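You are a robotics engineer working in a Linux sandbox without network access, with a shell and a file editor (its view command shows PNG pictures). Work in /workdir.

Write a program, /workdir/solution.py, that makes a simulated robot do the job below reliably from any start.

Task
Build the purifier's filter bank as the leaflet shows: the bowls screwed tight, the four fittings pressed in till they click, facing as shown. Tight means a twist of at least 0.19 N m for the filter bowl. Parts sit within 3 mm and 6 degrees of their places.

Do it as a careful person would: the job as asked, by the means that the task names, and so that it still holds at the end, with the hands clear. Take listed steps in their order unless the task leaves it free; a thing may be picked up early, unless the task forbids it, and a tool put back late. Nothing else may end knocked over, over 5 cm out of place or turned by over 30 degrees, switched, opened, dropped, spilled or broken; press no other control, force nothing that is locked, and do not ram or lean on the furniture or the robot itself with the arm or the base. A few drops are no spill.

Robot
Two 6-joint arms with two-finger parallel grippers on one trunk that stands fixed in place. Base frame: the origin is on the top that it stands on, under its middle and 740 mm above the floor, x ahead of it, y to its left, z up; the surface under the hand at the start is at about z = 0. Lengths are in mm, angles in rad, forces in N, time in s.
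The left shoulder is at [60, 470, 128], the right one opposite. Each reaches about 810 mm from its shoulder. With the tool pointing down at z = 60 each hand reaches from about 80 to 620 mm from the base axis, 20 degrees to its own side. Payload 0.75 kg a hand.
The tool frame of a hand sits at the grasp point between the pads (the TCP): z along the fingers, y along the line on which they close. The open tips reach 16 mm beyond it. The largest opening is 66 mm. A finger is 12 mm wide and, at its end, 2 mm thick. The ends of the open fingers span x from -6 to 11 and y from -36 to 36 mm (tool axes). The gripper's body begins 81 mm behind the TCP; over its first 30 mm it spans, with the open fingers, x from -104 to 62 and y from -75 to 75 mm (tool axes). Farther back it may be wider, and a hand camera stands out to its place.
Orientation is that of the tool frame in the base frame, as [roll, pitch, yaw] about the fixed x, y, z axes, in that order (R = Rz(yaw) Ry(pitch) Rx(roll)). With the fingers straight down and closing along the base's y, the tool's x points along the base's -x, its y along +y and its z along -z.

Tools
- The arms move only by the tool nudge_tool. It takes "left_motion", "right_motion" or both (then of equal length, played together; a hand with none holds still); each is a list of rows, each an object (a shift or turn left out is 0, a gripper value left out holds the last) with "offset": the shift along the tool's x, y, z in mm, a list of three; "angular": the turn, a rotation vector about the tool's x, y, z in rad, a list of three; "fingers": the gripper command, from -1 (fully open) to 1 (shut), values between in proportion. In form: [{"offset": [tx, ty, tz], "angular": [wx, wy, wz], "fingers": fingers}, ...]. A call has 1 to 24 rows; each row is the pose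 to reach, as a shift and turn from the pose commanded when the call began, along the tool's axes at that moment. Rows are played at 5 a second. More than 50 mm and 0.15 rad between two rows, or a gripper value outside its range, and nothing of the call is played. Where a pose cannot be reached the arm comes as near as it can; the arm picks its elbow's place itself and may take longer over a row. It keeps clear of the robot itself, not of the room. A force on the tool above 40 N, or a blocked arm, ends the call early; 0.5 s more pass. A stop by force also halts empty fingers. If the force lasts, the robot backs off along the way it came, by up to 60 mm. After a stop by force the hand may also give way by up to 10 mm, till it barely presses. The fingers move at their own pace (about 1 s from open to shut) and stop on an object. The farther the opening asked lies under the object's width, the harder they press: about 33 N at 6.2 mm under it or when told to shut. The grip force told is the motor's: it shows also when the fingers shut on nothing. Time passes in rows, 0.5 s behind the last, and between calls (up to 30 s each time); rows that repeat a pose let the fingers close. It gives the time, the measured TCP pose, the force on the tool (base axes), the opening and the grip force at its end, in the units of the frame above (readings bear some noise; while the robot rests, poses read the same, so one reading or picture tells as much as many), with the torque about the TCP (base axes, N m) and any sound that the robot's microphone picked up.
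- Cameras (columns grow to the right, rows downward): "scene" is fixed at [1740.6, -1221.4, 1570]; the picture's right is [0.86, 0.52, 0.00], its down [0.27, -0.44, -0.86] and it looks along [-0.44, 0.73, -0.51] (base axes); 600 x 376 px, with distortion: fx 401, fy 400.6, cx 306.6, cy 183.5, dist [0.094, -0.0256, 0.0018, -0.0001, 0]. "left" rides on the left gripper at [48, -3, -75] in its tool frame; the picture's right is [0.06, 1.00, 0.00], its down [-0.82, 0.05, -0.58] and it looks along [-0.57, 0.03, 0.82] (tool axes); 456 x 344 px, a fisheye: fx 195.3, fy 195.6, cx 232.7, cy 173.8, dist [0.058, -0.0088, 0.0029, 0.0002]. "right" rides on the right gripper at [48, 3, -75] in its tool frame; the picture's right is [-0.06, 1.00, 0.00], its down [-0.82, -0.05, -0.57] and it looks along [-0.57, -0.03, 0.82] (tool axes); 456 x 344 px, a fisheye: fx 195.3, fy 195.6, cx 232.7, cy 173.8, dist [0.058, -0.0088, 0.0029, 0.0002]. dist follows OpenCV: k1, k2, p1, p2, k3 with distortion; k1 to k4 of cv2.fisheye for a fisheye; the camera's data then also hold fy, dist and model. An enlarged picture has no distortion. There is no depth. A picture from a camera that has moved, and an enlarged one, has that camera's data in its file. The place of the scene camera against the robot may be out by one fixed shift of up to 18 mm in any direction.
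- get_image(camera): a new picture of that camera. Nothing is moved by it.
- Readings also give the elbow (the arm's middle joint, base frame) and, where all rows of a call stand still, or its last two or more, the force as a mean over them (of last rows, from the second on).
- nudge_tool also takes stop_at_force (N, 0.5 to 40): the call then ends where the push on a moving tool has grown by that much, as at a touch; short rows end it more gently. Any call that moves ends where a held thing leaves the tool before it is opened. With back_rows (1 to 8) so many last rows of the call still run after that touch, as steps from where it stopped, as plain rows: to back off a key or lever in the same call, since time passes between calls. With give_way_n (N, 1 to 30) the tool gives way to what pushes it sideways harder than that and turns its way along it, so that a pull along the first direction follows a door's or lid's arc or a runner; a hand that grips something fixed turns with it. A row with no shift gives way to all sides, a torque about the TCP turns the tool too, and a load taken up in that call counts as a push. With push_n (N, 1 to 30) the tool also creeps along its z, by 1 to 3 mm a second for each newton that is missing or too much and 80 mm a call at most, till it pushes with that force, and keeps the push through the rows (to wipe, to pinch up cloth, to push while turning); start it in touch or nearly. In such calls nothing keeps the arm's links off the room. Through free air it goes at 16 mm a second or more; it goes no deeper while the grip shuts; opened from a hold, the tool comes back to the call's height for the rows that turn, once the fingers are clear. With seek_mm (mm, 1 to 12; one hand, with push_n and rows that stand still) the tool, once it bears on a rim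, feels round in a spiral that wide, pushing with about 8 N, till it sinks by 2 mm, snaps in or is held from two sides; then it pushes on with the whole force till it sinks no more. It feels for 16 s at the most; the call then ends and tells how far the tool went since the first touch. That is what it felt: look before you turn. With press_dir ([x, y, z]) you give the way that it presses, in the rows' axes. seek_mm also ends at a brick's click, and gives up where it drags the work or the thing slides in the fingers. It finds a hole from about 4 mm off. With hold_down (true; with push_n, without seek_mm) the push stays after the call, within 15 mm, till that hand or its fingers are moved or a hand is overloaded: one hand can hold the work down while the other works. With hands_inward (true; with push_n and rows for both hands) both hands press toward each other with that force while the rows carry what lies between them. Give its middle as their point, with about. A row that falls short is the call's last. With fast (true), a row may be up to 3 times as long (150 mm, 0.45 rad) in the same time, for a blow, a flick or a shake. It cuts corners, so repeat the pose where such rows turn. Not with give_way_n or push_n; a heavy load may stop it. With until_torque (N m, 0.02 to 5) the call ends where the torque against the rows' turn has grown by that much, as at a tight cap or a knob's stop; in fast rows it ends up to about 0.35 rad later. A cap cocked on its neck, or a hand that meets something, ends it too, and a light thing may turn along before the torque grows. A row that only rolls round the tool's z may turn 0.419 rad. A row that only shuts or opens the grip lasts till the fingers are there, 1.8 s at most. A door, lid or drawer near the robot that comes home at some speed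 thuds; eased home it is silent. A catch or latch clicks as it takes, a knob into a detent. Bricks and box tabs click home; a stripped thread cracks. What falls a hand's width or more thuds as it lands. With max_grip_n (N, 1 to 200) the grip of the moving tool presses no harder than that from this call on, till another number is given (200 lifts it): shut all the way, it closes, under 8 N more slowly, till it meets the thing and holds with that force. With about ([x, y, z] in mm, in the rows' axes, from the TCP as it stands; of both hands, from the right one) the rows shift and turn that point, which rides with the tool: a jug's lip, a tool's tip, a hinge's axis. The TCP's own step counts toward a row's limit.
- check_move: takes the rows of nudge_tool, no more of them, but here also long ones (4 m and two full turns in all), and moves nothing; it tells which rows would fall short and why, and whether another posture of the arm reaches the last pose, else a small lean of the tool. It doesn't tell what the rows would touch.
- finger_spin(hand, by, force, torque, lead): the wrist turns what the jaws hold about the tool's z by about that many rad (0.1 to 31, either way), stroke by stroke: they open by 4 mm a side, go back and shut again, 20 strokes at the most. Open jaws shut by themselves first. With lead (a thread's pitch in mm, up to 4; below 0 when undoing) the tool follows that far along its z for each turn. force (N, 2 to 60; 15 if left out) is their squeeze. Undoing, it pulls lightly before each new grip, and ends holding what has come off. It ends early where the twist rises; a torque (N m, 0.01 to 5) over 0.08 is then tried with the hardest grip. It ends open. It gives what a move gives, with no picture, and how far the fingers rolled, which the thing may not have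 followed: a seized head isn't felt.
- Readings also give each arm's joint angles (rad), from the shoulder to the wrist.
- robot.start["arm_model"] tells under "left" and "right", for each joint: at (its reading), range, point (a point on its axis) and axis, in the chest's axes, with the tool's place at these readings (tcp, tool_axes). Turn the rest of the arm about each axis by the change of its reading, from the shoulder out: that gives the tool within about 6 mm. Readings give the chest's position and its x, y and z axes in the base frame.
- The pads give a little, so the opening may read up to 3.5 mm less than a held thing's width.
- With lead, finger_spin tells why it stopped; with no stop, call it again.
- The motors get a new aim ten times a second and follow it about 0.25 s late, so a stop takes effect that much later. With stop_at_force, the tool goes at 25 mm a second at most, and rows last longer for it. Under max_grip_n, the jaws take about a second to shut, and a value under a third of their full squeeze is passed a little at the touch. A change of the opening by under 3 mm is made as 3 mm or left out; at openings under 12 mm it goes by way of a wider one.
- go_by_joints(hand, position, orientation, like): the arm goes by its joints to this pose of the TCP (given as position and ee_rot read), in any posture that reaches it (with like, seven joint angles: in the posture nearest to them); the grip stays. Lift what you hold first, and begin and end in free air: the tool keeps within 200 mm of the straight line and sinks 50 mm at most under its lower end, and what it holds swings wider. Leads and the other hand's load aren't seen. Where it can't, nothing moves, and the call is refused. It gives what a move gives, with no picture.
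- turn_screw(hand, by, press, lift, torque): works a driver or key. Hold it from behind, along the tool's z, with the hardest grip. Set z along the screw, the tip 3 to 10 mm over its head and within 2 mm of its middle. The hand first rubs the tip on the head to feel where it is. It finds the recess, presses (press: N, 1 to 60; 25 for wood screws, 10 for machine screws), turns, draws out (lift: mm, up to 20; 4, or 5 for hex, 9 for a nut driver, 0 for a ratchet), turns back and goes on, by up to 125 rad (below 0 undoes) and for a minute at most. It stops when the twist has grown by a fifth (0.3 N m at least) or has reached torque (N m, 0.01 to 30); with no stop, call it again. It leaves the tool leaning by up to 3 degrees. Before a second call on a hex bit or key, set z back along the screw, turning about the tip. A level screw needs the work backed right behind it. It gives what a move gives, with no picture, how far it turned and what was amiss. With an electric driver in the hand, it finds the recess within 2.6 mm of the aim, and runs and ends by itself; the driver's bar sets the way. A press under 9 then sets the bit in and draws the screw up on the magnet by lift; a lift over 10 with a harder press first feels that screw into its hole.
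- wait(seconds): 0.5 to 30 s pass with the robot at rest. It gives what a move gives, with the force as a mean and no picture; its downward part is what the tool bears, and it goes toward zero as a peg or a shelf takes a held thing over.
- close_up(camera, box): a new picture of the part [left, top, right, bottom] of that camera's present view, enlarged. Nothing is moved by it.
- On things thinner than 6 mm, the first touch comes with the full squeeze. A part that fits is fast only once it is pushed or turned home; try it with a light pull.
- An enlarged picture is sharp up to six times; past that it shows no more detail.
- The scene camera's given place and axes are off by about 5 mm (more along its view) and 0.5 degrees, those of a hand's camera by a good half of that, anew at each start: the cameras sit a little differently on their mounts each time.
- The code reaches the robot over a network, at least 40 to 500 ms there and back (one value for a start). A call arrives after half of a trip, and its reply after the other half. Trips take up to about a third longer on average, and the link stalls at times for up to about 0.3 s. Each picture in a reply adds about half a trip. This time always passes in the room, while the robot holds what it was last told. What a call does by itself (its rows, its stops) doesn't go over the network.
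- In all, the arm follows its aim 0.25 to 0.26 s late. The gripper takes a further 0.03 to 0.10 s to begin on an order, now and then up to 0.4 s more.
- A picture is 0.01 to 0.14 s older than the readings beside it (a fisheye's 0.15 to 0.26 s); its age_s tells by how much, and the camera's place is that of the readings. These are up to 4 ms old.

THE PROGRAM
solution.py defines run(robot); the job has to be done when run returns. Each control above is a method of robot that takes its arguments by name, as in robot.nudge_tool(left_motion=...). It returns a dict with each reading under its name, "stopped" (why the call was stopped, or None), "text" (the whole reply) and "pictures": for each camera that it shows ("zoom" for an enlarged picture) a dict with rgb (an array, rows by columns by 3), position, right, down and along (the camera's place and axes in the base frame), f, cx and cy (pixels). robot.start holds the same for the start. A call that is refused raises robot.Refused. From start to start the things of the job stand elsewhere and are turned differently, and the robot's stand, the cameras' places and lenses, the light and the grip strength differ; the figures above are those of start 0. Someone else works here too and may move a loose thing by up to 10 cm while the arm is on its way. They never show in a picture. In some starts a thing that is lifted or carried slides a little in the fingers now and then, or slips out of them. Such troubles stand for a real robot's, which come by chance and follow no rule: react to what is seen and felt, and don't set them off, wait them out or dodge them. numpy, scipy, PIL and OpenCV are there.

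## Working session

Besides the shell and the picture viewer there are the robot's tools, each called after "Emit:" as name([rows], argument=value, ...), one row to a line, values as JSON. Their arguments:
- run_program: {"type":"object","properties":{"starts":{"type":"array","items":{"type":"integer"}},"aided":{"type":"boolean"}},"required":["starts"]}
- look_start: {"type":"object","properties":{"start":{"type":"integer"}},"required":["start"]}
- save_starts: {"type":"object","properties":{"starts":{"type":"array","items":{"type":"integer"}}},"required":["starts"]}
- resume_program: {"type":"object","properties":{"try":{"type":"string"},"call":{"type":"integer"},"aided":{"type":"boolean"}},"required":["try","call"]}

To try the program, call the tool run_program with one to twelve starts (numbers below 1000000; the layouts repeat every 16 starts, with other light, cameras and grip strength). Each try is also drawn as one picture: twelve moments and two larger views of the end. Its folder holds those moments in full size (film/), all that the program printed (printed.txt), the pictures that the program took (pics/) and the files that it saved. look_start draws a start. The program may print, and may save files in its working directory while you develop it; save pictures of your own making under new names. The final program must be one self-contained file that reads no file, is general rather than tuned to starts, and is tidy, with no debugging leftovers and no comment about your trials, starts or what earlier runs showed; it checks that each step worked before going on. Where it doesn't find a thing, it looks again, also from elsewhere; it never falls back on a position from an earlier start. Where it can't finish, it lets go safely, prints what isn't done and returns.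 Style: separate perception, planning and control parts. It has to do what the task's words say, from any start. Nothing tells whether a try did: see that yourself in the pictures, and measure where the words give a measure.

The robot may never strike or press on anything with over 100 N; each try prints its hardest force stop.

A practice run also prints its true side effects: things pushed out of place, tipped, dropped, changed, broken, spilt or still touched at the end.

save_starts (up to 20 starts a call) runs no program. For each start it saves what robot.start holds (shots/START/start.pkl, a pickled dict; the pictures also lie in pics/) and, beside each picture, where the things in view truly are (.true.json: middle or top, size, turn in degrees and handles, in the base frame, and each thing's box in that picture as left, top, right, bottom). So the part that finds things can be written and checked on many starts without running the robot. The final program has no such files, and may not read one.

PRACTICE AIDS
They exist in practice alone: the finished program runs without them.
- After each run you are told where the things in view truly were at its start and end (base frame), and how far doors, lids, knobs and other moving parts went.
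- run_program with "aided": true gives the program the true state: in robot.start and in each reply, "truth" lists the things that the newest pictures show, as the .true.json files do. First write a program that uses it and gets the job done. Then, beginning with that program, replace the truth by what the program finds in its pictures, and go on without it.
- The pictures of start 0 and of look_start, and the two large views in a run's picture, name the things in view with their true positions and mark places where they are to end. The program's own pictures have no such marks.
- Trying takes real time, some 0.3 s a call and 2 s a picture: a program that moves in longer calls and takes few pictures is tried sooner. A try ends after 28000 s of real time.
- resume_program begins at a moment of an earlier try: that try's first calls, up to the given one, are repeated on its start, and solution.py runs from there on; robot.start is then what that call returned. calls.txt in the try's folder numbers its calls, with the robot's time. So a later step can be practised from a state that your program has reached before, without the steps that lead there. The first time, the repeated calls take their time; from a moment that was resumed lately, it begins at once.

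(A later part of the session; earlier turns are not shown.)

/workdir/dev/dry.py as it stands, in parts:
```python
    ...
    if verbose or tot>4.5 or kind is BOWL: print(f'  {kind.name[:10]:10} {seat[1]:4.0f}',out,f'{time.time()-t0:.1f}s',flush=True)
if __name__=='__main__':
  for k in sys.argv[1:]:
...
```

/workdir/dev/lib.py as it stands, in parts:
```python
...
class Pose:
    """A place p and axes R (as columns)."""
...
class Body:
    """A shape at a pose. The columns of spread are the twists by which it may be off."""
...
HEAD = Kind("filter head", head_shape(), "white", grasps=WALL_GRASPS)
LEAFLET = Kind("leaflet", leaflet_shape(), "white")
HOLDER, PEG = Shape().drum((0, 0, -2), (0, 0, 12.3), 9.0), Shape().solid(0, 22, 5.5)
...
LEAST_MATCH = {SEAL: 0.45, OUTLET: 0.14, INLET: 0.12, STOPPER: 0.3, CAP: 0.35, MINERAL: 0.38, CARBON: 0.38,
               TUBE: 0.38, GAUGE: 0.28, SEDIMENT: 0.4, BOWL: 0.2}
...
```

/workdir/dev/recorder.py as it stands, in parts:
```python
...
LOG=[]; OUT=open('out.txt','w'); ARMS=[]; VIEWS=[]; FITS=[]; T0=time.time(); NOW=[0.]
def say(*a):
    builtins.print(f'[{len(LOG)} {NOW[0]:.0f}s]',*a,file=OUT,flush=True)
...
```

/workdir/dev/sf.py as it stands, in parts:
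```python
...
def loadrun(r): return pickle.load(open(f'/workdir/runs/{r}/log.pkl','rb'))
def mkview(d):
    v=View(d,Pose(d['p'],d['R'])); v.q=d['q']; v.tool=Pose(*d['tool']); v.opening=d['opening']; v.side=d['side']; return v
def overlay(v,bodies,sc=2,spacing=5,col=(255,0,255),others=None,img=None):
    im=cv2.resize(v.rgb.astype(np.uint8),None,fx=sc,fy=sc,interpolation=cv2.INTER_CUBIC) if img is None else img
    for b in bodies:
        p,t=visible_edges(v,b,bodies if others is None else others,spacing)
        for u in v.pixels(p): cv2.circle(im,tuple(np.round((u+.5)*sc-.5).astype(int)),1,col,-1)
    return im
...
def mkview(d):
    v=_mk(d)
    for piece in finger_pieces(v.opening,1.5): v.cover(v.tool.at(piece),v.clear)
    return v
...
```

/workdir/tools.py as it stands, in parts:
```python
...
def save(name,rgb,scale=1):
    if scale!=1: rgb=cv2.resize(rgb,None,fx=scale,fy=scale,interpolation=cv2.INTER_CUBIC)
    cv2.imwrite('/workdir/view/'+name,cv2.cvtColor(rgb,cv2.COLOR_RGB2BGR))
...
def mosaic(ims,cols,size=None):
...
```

```bash
cd /workdir; sed -i 's/^def say(\*a):/def say(*a):\n    a=[str(x).replace("np.float64","").replace("array","") for x in a]/' dev/recorder.py; sed -i "s/^def loadrun(r): .*/def loadrun(r):\n    d=pickle.load(open(f'\/workdir\/runs\/{r}\/log.pkl','rb'))\n    for v in d['views']:\n        if 'png' in v: v['rgb']=cv2.imdecode(v['png'],1)\n    return d/" dev/sf.py
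cat > dev/showv.py <<'E'
"""showv.py run cols scale i j k... : mosaic of logged views with their last fits -> view/a.png (o = with overlay)"""
from sf import *
SH={k.name:k.shape for k in (HEAD,LEAFLET,*LEAST_MATCH)}; SH.update(HOLDER=HOLDER,PEG=PEG)
def bodies_of(f): return Body(SH[f['name']],Pose(*f['pose']),f['spread']),[Body(SH[n],Pose(p,R)) for n,p,R in f['others']]
if __name__=='__main__':
    cols=int(sys.argv[2]); sc=float(sys.argv[3]); ims=[]; d=loadrun(sys.argv[1])
    for a in sys.argv[4:]:
        if 'start' in a: d=loadrun(a); continue
        o=a.endswith('o'); a=a.strip('o')
        for k in (range(int(a.split(':')[0]),min(int(a.split(':')[1] or 9999),len(d['views']))) if ':' in a else [int(a)]):
            v=d['views'][k]; i=v['rgb'].copy(); fs=[f for f in d.get('fits',[]) if f['view']==k]
            if o and fs: b,others=bodies_of(fs[-1]); i=overlay(mkview(v),[b],1,8,others=others)
            if sc!=1: i=cv2.resize(i,None,fx=sc,fy=sc,interpolation=cv2.INTER_AREA if sc<1 else cv2.INTER_CUBIC)
            cv2.putText(i,f"{k} {v['side'][0]} c{v['call']}",(3,14),0,0.5,(255,0,255),1); ims.append(i)
    save('a.png',mosaic(ims,cols))
E
for s in 5 9; do echo S$s; awk '/STEP rubber seal -82/{p=1} /STEP mineral/{p=0} p' runs/014_start$s/out.txt | grep -v " head \|loose\|at grasp\|found" | cut -c1-130 | head -42; done
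```

```text
S5
[232 352s] === STEP rubber seal -82.0 True
[232 352s] MOVE 3.6 left [517. 212.   4.] -> (-17.0, -82.0) hd/lean [10, 40]
[240 366s]   gripped 31.0 0.6 [0.3 0.5 0.1]
[242 368s] load rubber seal 83 189 0.87 [-0.3  0.5  0.   0.1 -1.  -0.2] match 0.61
[244 373s] load rubber seal 84 207 0.82 [ 2.6  0.   2.4 -0.   2.7  0. ] match 0.53
[247 375s] load rubber seal 86 207 0.91 [-0.8  0.3  0.5 -2.1 -8.2  1.5] match 0.53
[249 378s]   hover 8 [-0.5  0.4  7.4]
[250 379s]   hover 4 [ 0.5 -0.6  7.3]
[251 380s]   hover 3 [ 0.5 -0.5  0.5]
[252 381s]   hover 3 [-0.8 -0.8  3. ]
[254 382s] load rubber seal 88 192 0.96 [-2.4 -0.2 -2.3  0.9 -7.  -0.4] match 0.55
[254 382s]   TRY rubber seal 0 [ 1.9  0.3 -1.4] aim [0. 0. 0.] F [5.6, -8.0, 3.7]
[256 386s]   hover 8 [-12.5  -1.    5.1]
[257 387s]   hover 4 [-12.8  -1.1 -14.5]
[258 388s]   hover 3 [-13.5  -2.6 -11.5]
[259 390s]   hover 3 [-11.6  -3.5   5. ]
[261 392s] load rubber seal 89 190 0.25 [ 0.   0.1  1.8 -0.1 -0.   0. ] match 0.0
[261 392s] load rubber seal 89 163 0.36 [-13.    0.5  -0.7  -0.8  -6.1   0.3] match 0.0
[261 392s]   TRY rubber seal 1 [  1.   -1.4 -10.4] aim [-1.2 -0.2  0. ] F [0.4, -1.8, 2.5]
[262 394s]   low 65.0 [-9.5 -2.4 54.4] F [2.3, -1.6, 1.6]
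[267 398s] seated rubber seal 91 123 0.12 [ 0.9  0.5 24.6] [0.1 0.3] yaw -70.0 match 0.0
[271 403s] seated rubber seal 93 70 0.2 [-0.3 -0.2 20.5] [-0. -0.] yaw -70.0 match 0.0
[272 406s] TEXT ['the left forearm leant on something, up to 11 N']
[274 406s] seated rubber seal 95 67 0.27 [-0.4 -0.8 18.1] [-0.2 -0.1] yaw -70.0 match 0.0
[274 406s] === STEP rubber seal 0.0 True
[274 406s] MOVE 1.9 left [524. 292.   4.] -> (-17.0, 0.0) hd/lean [0, 25]
[275 413s] TEXT ['the left forearm leant on something, up to 11 N']
[281 420s]   gripped 31.0 0.1 [ 0.9 -0.1  0.2]
[283 422s] load rubber seal 98 186 0.09 [-1.6  0.3 -0.5 -0.2 -4.2  0.1] match 0.0
[283 422s] load rubber seal 98 140 0.99 [12.9 -0.3 27.2  0.4  0.  -0.2] match 0.62
[285 426s] load rubber seal 99 225 0.31 [ 0.4 -0.5 -2.8  0.5  1.9 -0.3] match 0.0
[288 429s] load rubber seal 101 224 0.29 [ 1.2  1.2  0.3 -0.9  0.2  0.5] match 0.0
[288 429s] load rubber seal 101 220 0.27 [-0.5 -0.4  3.5  0.5 -2.5 -0.2] match 0.0
[288 429s] PRINT While fitting the rubber seal: the rubber seal has slipped out.
[320 493s] MOVE 2.0 left [524. 294.   4.] -> (-17.0, 0.0) hd/lean [0, 25]
[328 505s]   gripped 30.8 1.3 [ 1.4  3.3 -0.2]
[330 506s] load rubber seal 118 197 0.1 [-0.1 -1.  -0.8  0.6 -4.2 -0.3] match 0.0
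[330 506s] load rubber seal 118 153 0.99 [11.1  0.1 28.3  0.1 -0.1 -0.1] match 0.63
[332 511s] load rubber seal 119 224 0.21 [-2.8 -0.4 -2.2  0.3 -2.1 -0.1] match 0.0
[332 511s] load rubber seal 119 203 0.32 [ 8.  -0.6 13.8  0.3 15.6  0.2] match 0.0
[335 514s] load rubber seal 121 195 0.24 [ 0.   0.3 -1.9 -0.2  0.8  0.1] match 0.0
[335 514s] load rubber seal 121 201 0.23 [ 0.9  0.9 -5.9 -0.6  1.8  0.3] match 0.0
S9
[263 463s] === STEP rubber seal -82.0 True
[263 463s] MOVE 2.5 left [536. 261.   4.] -> (-17.0, -82.0) hd/lean [-40, 25]
[270 483s]   gripped 30.8 1.1 [ 1.6 -0.6  0.7]
[272 485s] load rubber seal 87 189 0.93 [-1.6  0.5  0.8 -0.2 -0.6  0.1] match 0.6
[274 489s] load rubber seal 88 191 0.86 [ 0.2 -0.  -0.3 -0.1  0.5  0.1] match 0.58
[277 492s] load rubber seal 90 191 0.86 [-0. -0.  0.  0. -0. -0.] match 0.58
[279 495s]   hover 8 [-0.2  0.8  4.4]
[280 497s]   hover 4 [-0.3  0.3  4.4]
[282 498s] load rubber seal 92 189 0.9 [-0.2 -0.  -0.4  0.1  0.3 -0.1] match 0.55
[282 498s]   TRY rubber seal 0 [ 1.2  0.2 -1.4] aim [0. 0. 0.] F [4.7, -8.8, 2.3]
[284 502s]   hover 8 [-1.4  0.4  7.2]
[285 503s]   hover 4 [-2.1  0.7  3.5]
[286 504s]   hover 3 [-1.1  0.6  3. ]
[287 506s]   hover 3 [-0.9  0.5  3.2]
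[289 508s] load rubber seal 93 187 0.91 [-0.6  0.  -1.7  0.   0.4 -0. ] match 0.55
[289 508s]   TRY rubber seal 1 [ 1.2  0.6 -1.4] aim [-0.7 -0.1  0. ] F [2.2, -2.6, 3.8]
[292 511s] load rubber seal 94 184 0.85 [-0.1 -0.  -0.7  0.3  0.1 -0.1] match 0.54
[294 514s]   hover 8 [0.6 0.2 8. ]
[295 515s]   hover 4 [1.3 0.  6.7]
[296 517s]   hover 3 [-0.6  0.6  4.2]
[297 518s]   hover 3 [0.3 0.7 4.8]
[299 520s] load rubber seal 96 180 0.91 [-1.9  0.  -2.1 -0.2 -0.5  0.1] match 0.54
[299 520s]   TRY rubber seal 2 [ 0.7  0.  -1.8] aim [-1.5 -0.5  0. ] F [4.0, -4.7, 3.4]
[301 523s]   hover 8 [-0.1 -0.1  2.6]
[302 524s]   hover 4 [-0.1 -0.4  3.1]
[304 526s] load rubber seal 97 182 0.91 [-2.2 -0.  -2.7 -0.3 -1.5  0.1] match 0.54
[304 526s]   TRY rubber seal 3 [-0.2 -1.1 -1.9] aim [-1.9 -0.5  0. ] F [1.8, -2.5, 2.6]
[307 530s] load rubber seal 98 181 0.87 [-0.2  0.  -0.5 -0.6 -1.3  0.3] match 0.53
[309 533s]   hover 8 [-1.  -0.5  8. ]
[310 534s]   hover 4 [ 0.7 -0.2  4.3]
[312 536s] load rubber seal 100 181 0.88 [-0.2 -0.  -0.4  0.2 -0.2 -0.1] match 0.53
[312 536s]   TRY rubber seal 4 [ 1.3 -0.3 -1.9] aim [-0.4  0.2  0. ] F [5.5, -8.5, 1.9]
[314 539s]   hover 8 [ 2.4 -0.   6.7]
[315 541s]   hover 4 [1.4 0.2 1.5]
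[316 542s]   hover 3 [1.9 0.6 1.5]
[317 543s]   hover 3 [1.6 0.7 0.4]
[319 545s] load rubber seal 101 186 0.89 [-1.7 -0.  -2.3  1.2 -1.7 -0.4] match 0.55
[319 545s]   TRY rubber seal 5 [-0.5  2.2 -1.5] aim [-2.8  1.2  0. ] F [6.5, -8.7, 2.8]
[322 549s] load rubber seal 102 181 0.9 [ 0.3  0.   0.1  0.8 -1.5 -0.3] match 0.53
[324 552s] TEXT ['the left upper arm leant on something, up to 16 N']
[324 552s]   hover 8 [-0.8  3.  17.1]
[325 554s] TEXT ['the left upper arm leant on something, up to 22 N']
```

```bash
cd /workdir && ls -la && wc -l src/*
```

```text
total 172
drwxr-xr-x 10 agent agent   4096 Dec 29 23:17 .
drwxr-xr-x 22 root  root    4096 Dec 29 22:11 ..
drwxr-xr-x  2 agent agent   4096 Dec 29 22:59 __pycache__
-rw-r--r--  1 agent agent    645 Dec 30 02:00 build.py
drwxr-xr-x  3 agent agent   4096 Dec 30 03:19 dev
-rw-r--r--  1 agent agent    372 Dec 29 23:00 mos.py
drwxr-xr-x  2 agent agent   4096 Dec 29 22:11 pics
drwxr-xr-x 33 agent agent   4096 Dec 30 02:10 runs
drwxr-xr-x 18 agent agent   4096 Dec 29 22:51 shots
-rw-r--r--  1 agent agent 113930 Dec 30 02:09 solution.py
drwxr-xr-x  2 agent agent   4096 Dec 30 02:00 src
drwxr-xr-x  3 agent agent   4096 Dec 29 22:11 start0
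-rw-r--r--  1 agent agent   1419 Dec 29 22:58 tools.py
drwxr-xr-x  2 agent agent   4096 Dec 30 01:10 view
    19 src/00_head.py
   145 src/10_geometry.py
   152 src/20_shapes.py
    84 src/22_hand.py
   221 src/24_things.py
   210 src/30_vision.py
   189 src/35_search.py
    76 src/40_calibration.py
   118 src/45_tracking.py
   217 src/50_control.py
   346 src/60_planning.py
   172 src/70_scout.py
   266 src/80_skills.py
   117 src/90_job.py
  2332 total
```

```bash
cd /workdir && cat src/00_head* src/10_geometry* src/20_shapes* src/22_hand*
```

```text
"""Builds the purifier's filter bank with two soft, roughly calibrated arms.

The file has five parts: geometry, models of the things, perception, control and
planning, followed by the job itself. Lengths are in mm, angles in rad.
"""
from contextlib import suppress
from copy import copy
from dataclasses import dataclass, field
from functools import cached_property, lru_cache
from itertools import product, takewhile

import cv2
import numpy as np
from scipy.ndimage import gaussian_filter1d, maximum_filter
from scipy.optimize import least_squares
from scipy.spatial import ConvexHull
from scipy.spatial.transform import Rotation

cv2.setNumThreads(1)
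# ======================================================================================
# Geometry
# ======================================================================================

X, Y, Z = np.eye(3)
DEG = np.pi / 180


def turn(vector):
    """The rotation matrix of a rotation vector."""
    return cv2.Rodrigues(np.asarray(vector, float))[0]


def turn_vector(matrix):
    return Rotation.from_matrix(matrix).as_rotvec()


def unit(v):
    return v / (np.linalg.norm(v, axis=-1, keepdims=True) + 1e-12)


def wrap(angle):
    return (angle + np.pi) % (2 * np.pi) - np.pi


def bearing(v):
    return float(np.arctan2(v[1], v[0]))


def turn_between(a, b):
    """The shortest rotation that takes the unit vector a to b."""
    axis = np.cross(a, b)
    return turn(unit(axis) * np.arctan2(np.linalg.norm(axis), a @ b))


def twist_length(twist):
    return max(np.linalg.norm(twist[:3]), 290 * np.linalg.norm(twist[3:]))


class Pose:
    """A place p and axes R (as columns)."""

    def __init__(self, p=(0, 0, 0), R=np.eye(3)):
        self.p, self.R = np.array(p, float), np.array(R, float)

    def __matmul__(self, other):
        return Pose(self.at(other.p), self.R @ other.R)

    def at(self, points):
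        return np.asarray(points, float) @ self.R.T + self.p

    def local(self, points):
        return (np.asarray(points, float) - self.p) @ self.R

    def inverse(self):
        return Pose(-self.R.T @ self.p, self.R.T)

    def shifted(self, step):
        return Pose(self.p + step, self.R)

    def twisted(self, twist):
        """Shifted by twist[:3] and turned about its own origin by twist[3:]."""
        return Pose(self.p + twist[:3], turn(twist[3:]) @ self.R)

    def twist_to(self, other):
        return np.r_[other.p - self.p, turn_vector(other.R @ self.R.T)]

    def turned_about(self, point, vector):
        R = turn(vector)
        return Pose(point + R @ (self.p - point), R @ self.R)

    @property
    def axis(self):
        return self.R[:, 2]

    @property
    def yaw(self):
        return bearing(self.R[:, 0])


def upright(p, yaw=0.0):
    return Pose(p, turn(Z * yaw))


def tool_axes(heading, lean):
    """Tool axes with level jaws, the fingers leaning from straight down toward a heading."""
    return turn(Z * heading) @ turn(Y * (np.pi - lean))


class Kinematics:
    """One arm: waist, shoulder, elbow, forearm roll, wrist pitch and wrist roll."""

    UPPER = np.array([60.0, 0.0, 300.0])
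    FORE = 300.0
    HAND = 199.7
    LOW = np.array([-3.05, -1.81, 0.22, -3.05, -1.83, -3.05])
    HIGH = np.array([3.05, 1.22, 3.10, 3.05, 2.19, 3.05])

    def __init__(self, shoulder):
        self.shoulder = np.array(shoulder, float)

    def chain(self, q):
        """The tool's pose, and each joint's axis with a point on it."""
        waist = turn(Z * q[0])
        upper = waist @ turn(Y * q[1])
        fore = upper @ turn(Y * q[2])
        rolled = fore @ turn(Z * q[3])
        pitched = rolled @ turn(Y * q[4])
        elbow = self.shoulder + upper @ self.UPPER
        wrist = elbow + fore[:, 2] * self.FORE
        tool = Pose(wrist + pitched[:, 2] * self.HAND, pitched @ turn(Z * q[5]))
        axes = np.array([Z, waist[:, 1], waist[:, 1], fore[:, 2], rolled[:, 1], pitched[:, 2]])
        return tool, axes, np.array([self.shoulder, self.shoulder, elbow, wrist, wrist, wrist])

    def forward(self, q):
        return self.chain(q)[0]

    def jacobian(self, q, point):
        _, axes, points = self.chain(q)
        return np.vstack([np.cross(axes, point - points).T, axes.T])

    def links(self, tool):
        """Points along the upper arm, the elbow and the forearm, and the arm's radius at each."""
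        q = self.inverse(tool)
        upper = turn(Z * q[0]) @ turn(Y * q[1])
        elbow, wrist = self.shoulder + upper @ self.UPPER, tool.p - self.HAND * tool.axis
        points = np.vstack([self.shoulder + np.outer(np.arange(150, 300, 20), upper[:, 2]),
                            elbow + np.outer([-25, 25], upper[:, 1]), np.linspace(elbow, wrist, 13)])
        return points, np.repeat([17, 27, 22, 30], [8, 4, 6, 5])

    def stretch(self, tool):
        """How far the wrist is from the shoulder."""
        return float(np.linalg.norm(tool.p - self.HAND * tool.axis - self.shoulder))

    def inverse(self, tool):
        """Joint angles with the elbow up and the wrist unflipped; the arm is stretched
        out toward a pose that lies too far off."""
        wrist = tool.p - self.HAND * tool.axis - self.shoulder
        upper, crank = np.linalg.norm(self.UPPER), np.arctan2(self.UPPER[0], self.UPPER[2])
        cosine = (wrist @ wrist - upper ** 2 - self.FORE ** 2) / (2 * upper * self.FORE)
        bend = np.arccos(np.clip(cosine, -1, 1))
        lift = np.arctan2(self.FORE * np.sin(bend), upper + self.FORE * np.cos(bend))
        q = [bearing(wrist), np.arctan2(np.hypot(*wrist[:2]), wrist[2]) - lift - crank, bend + crank]
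        M = (turn(Z * q[0]) @ turn(Y * (q[1] + q[2]))).T @ tool.R
        return np.array(q + [bearing(M[:, 2]), np.arccos(np.clip(M[2, 2], -1, 1)), np.arctan2(M[2, 1], -M[2, 0])])
# ======================================================================================
# Models of the things
# ======================================================================================


def across(axis):
    """Two unit vectors at right angles to an axis and to each other."""
    first = unit(np.cross(axis, X if abs(axis[0]) < 0.8 else Y))
    return first, np.cross(axis, first)


def circle(middle, axis, radius, count):
    angles = np.linspace(0, 2 * np.pi, count, endpoint=False)
    return middle + radius * np.c_[np.cos(angles), np.sin(angles)] @ across(axis)


@dataclass
class Shape:
    """A thing in its own frame: the edges to look for, the cylinders that hide what lies behind
    them, and the further convex pieces that take up room."""

    rims: list = field(default_factory=list)     # (middle, axis, radius)
    walls: list = field(default_factory=list)    # (one end, other end, radius)
    lines: list = field(default_factory=list)    # (one end, other end)
    solids: list = field(default_factory=list)   # (one end, other end, radius)
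    blocks: list = field(default_factory=list)   # the corners of a convex piece
    spots: list = field(default_factory=list)    # points that show its colour, if no solids do
    grain: list = field(default_factory=list)    # points among ribs that run along z
    spacing: float = 5.0

    def rim(self, z, radius, xy=(0, 0)):
        self.rims.append((np.array([*xy, z], float), Z, radius))
        return self

    def wall(self, low, high, radius, xy=(0, 0)):
        self.walls.append((np.array([*xy, low], float), np.array([*xy, high], float), radius))
        return self

    def solid(self, low, high, radius, xy=(0, 0)):
        self.solids.append((np.array([*xy, low], float), np.array([*xy, high], float), radius))
        return self

    def drum(self, a, b, radius):
        """A solid cylinder with its outline, along any axis."""
        a, b = np.array(a, float), np.array(b, float)
        axis = unit(b - a)
        self.rims += [(a, axis, radius), (b, axis, radius)]
        self.walls.append((a, b, radius))
        self.solids.append((a + 0.3 * axis, b - 0.3 * axis, radius - 0.1))
        return self

    def block(self, x, y, z):
        self.blocks.append(np.array(list(product(x, y, z)), float))
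        return self

    def pillar(self, low, high, radius, xy=(0, 0)):
        self.blocks.append(np.vstack([circle((*xy, z), Z, radius / np.cos(np.pi / 12), 12) for z in (low, high)]))
        return self

    def line(self, a, b):
        self.lines.append((np.array(a, float), np.array(b, float)))
        return self

    def hulls(self, grown):
        """For each convex piece, points that span it."""
        return [np.vstack([circle(end, unit(b - a), radius + grown, 16) for end in
                           (a - grown * unit(b - a), b + grown * unit(b - a))])
                for a, b, radius in self.solids] + self.blocks

    @cached_property
    def paint(self):
        """Points that show the thing's colour from any side."""
        return np.vstack(self.spots or [circle(a + (b - a) * share, unit(b - a), 0.8 * radius, 6) for a, b, radius
                                        in self.solids if radius > 6.5 for share in (0.3, 0.65, 0.95)])

    @cached_property
    def faces(self):
        """For each block, the planes that bound it. Further planes blunt its edges and corners."""
        ways = unit(np.array([way for way in product((-1.0, 0.0, 1.0), repeat=3) if any(way)]))
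        return [np.unique(np.vstack([ConvexHull(block).equations, np.c_[ways, -(block @ ways.T).max(0)]]).round(4), axis=0)
                for block in self.blocks]

    @cached_property
    def skin(self):
        """Points all over the thing."""
        rings = [circle(a + (b - a) * share, unit(b - a), radius, 10) for a, b, radius in self.solids
                 for share in np.linspace(0, 1, int(np.linalg.norm(b - a) / 25) + 2)]
        return np.vstack(rings + self.blocks)

    def edges(self, eye, spacing):
        """Points on the edges as seen from an eye, with the edges' directions."""
        points, tangents = [], []

        def add_line(a, b):
            count = max(2, int(np.linalg.norm(b - a) / spacing))
            points.append(a + np.outer((np.arange(count) + 0.5) / count, b - a))
            tangents.append(np.tile(unit(b - a), (count, 1)))

        for middle, axis, radius in self.rims:
            u, v = across(axis)
            angles = np.linspace(0, 2 * np.pi, max(16, int(2 * np.pi * radius / spacing)), endpoint=False)
            cos, sin = np.cos(angles)[:, None], np.sin(angles)[:, None]
            points.append(middle + radius * (cos * u + sin * v))
            tangents.append(cos * v - sin * u)
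        for a, b, radius in self.walls:
            axis = unit(b - a)
            toward = (eye - a) - axis * ((eye - a) @ axis)
            ratio = radius / (np.linalg.norm(toward) + 1e-9)
            if ratio < 1:
                side = np.cross(axis, unit(toward)) * np.sqrt(1 - ratio ** 2)
                for sign in (-1, 1):
                    out = radius * (unit(toward) * ratio + sign * side)
                    add_line(a + out, b + out)
        for a, b in self.lines:
            add_line(a, b)
        return np.vstack(points), np.vstack(tangents)

    def hides(self, points, eye, margin):
        """Which points lie behind the thing's solids, each grown by a margin."""
        hidden = np.zeros(len(points), bool)
        for a, b, radius in self.solids:
            axis, length = unit(b - a), np.linalg.norm(b - a)
            start, step = points - a, eye - points
            height, climb = start @ axis, step @ axis + 1e-9
            start, step = start - np.outer(height, axis), step - np.outer(climb, axis)
            ends = np.array([-margin - height, length + margin - height]) / climb
            first, last = np.maximum(ends.min(0), 0), np.minimum(ends.max(0), 1)
            nearest = np.clip(-(start * step).sum(1) / ((step * step).sum(1) + 1e-9), first, last)
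            gap = np.linalg.norm(start + nearest[:, None] * step, axis=1)
            hidden |= (first < last) & (gap < radius + margin)
        return hidden


@dataclass(eq=False)
class Body:
    """A shape at a pose. The columns of spread are the twists by which it may be off."""

    shape: Shape
    pose: Pose
    spread: np.ndarray = field(default_factory=lambda: np.zeros((6, 0)))


def spread_about(frame, origin, *sigmas):
    """The spread of a body at an origin, with errors along and about another frame's axes."""
    shifts = [np.r_[axis, 0, 0, 0] for axis in frame.R.T]
    turns = [np.r_[np.cross(axis, origin - frame.p), axis] for axis in frame.R.T]
    return np.array(shifts + turns).T * sigmas


def uncertain(shape, pose, *sigmas, frame=None):
    """A body that may be off along and about the axes of a frame, by default upright at its origin."""
    return Body(shape, pose, spread_about(frame or Pose(pose.p), pose.p, *sigmas))
# --------------------------------------------------------------------------------------
# The hand, in the tool's frame
# --------------------------------------------------------------------------------------

FULL_OPENING = 66.0
# Sections of a finger: z, least and greatest x, and its inner and outer face beyond the opening.
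FINGER = np.array([[15.5, -2.5, 7.5, 0.0, 2.0], [0.0, -9.0, 12.0, 1.3, 9.5], [-35.0, -24.0, 21.0, 4.3, 25.0],
                   [-50.0, -29.0, 30.0, 5.6, 29.0], [-60.0, -24.0, 26.0, 6.5, 29.0], [-75.0, -19.0, 22.0, 6.5, 29.0]])
TIP_X, TIP_Z, TIP_HALF_WIDTH = 2.5, 15.5, 5.0
# Boxes round the rail, its plate, the two cameras and the wrist: the spans of x, y and z.
HAND_BOXES = [((-18, 18), (-75, 75), (-102, -75)), ((-32, 30), (-45, 45), (-104, -94)),
              ((37, 61), (-11, 11), (-94, -73)), ((-112, -58), (-22, 22), (-140, -96)),
              ((-38, 28), (-30, 30), (-200, -104))]


def finger_section(z, opening, side, grown=0.0, count=2):
    low, high, inner, outer = (np.interp(-z, -FINGER[:, 0], column) for column in FINGER.T[1:])
    return np.array([[x, side * (opening / 2 + y), z] for x in np.linspace(low - grown, high + grown, count)
                     for y in (inner - grown, outer + grown)])


def finger_pieces(opening, grown=0.0):
    return [np.vstack([finger_section(z + grown, opening, side, grown) for z in pair])
            for side in (-1, 1) for pair in zip(FINGER[:-1, 0], FINGER[1:, 0])]


def box_points(spans, step):
    """Points on the faces of a box."""
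    axes = [np.linspace(low, high, int((high - low) / step) + 2) for low, high in spans]
    grid = np.array(list(product(*axes)))
    return grid[((grid == grid.min(0)) | (grid == grid.max(0))).any(1)]


@lru_cache(None)
def hand_shape(opening):
    shape = Shape(blocks=finger_pieces(opening))
    for spans in HAND_BOXES:
        shape.block(*spans)
    return shape


@lru_cache(None)
def hand_points(opening):
    """Points on the hand, each with the room that it needs round it."""
    fingers = np.vstack([finger_section(z, opening, side, count=3 if z > -15 else 4)
                         for z in (15.5, 8, 0, -10, -20, -35, -50, -62) for side in (-1, 1)])
    body = np.vstack([box_points(spans, 17 if spans[2][0] > -150 else 34) for spans in HAND_BOXES])
    points = np.vstack([fingers, body])
    return points, np.interp(-points[:, 2], [-12, 0, 70], [0, 0.7, 4])


@dataclass(eq=False)
class Grasp:
    """The tool's pose in a thing's frame, the thing's width between the jaws, and how poor a
    choice it is."""

    tool: Pose
    width: float
    cost: float = 0.0


def grasps(point, width, headings, leans, pad=3.0, above=-99.0, cost=0.0):
    """Grasps with level jaws that hold a point of a thing at z = pad of the tool, or nearer to the
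    tips where these have to stay above some height of the thing. Angles are in degrees."""
    found = []
    for heading, lean in product(headings, leans):
        R, depth = tool_axes(heading * DEG, lean * DEG), pad
        if abs(lean) < 80:
            free = point[2] - above - TIP_HALF_WIDTH * abs(np.sin(lean * DEG))
            depth = max(pad, TIP_Z - free / np.cos(lean * DEG))
        awkward = ((abs(lean) - 15) / 40) ** 2 + 0.7 * (lean < 0)
        found.append(Grasp(Pose(point - R @ [TIP_X, 0, depth], R), width, cost + awkward))
    return found


def rim_grasps(point, width, headings, leans, pad, cost):
    """Grasps across a cylinder that lies along x, for which the jaws need not be level."""
    found = []
    for heading, lean, side in product(headings, leans, (1, -1)):
        fingers = tool_axes(heading * DEG, lean * DEG)[:, 2]
        jaws = side * unit(np.cross(X, fingers))
        R = np.array([np.cross(jaws, fingers), jaws, fingers]).T
        found.append(Grasp(Pose(point - R @ [TIP_X, 0, pad], R), width, cost + (lean / 60) ** 2))
    return found
```

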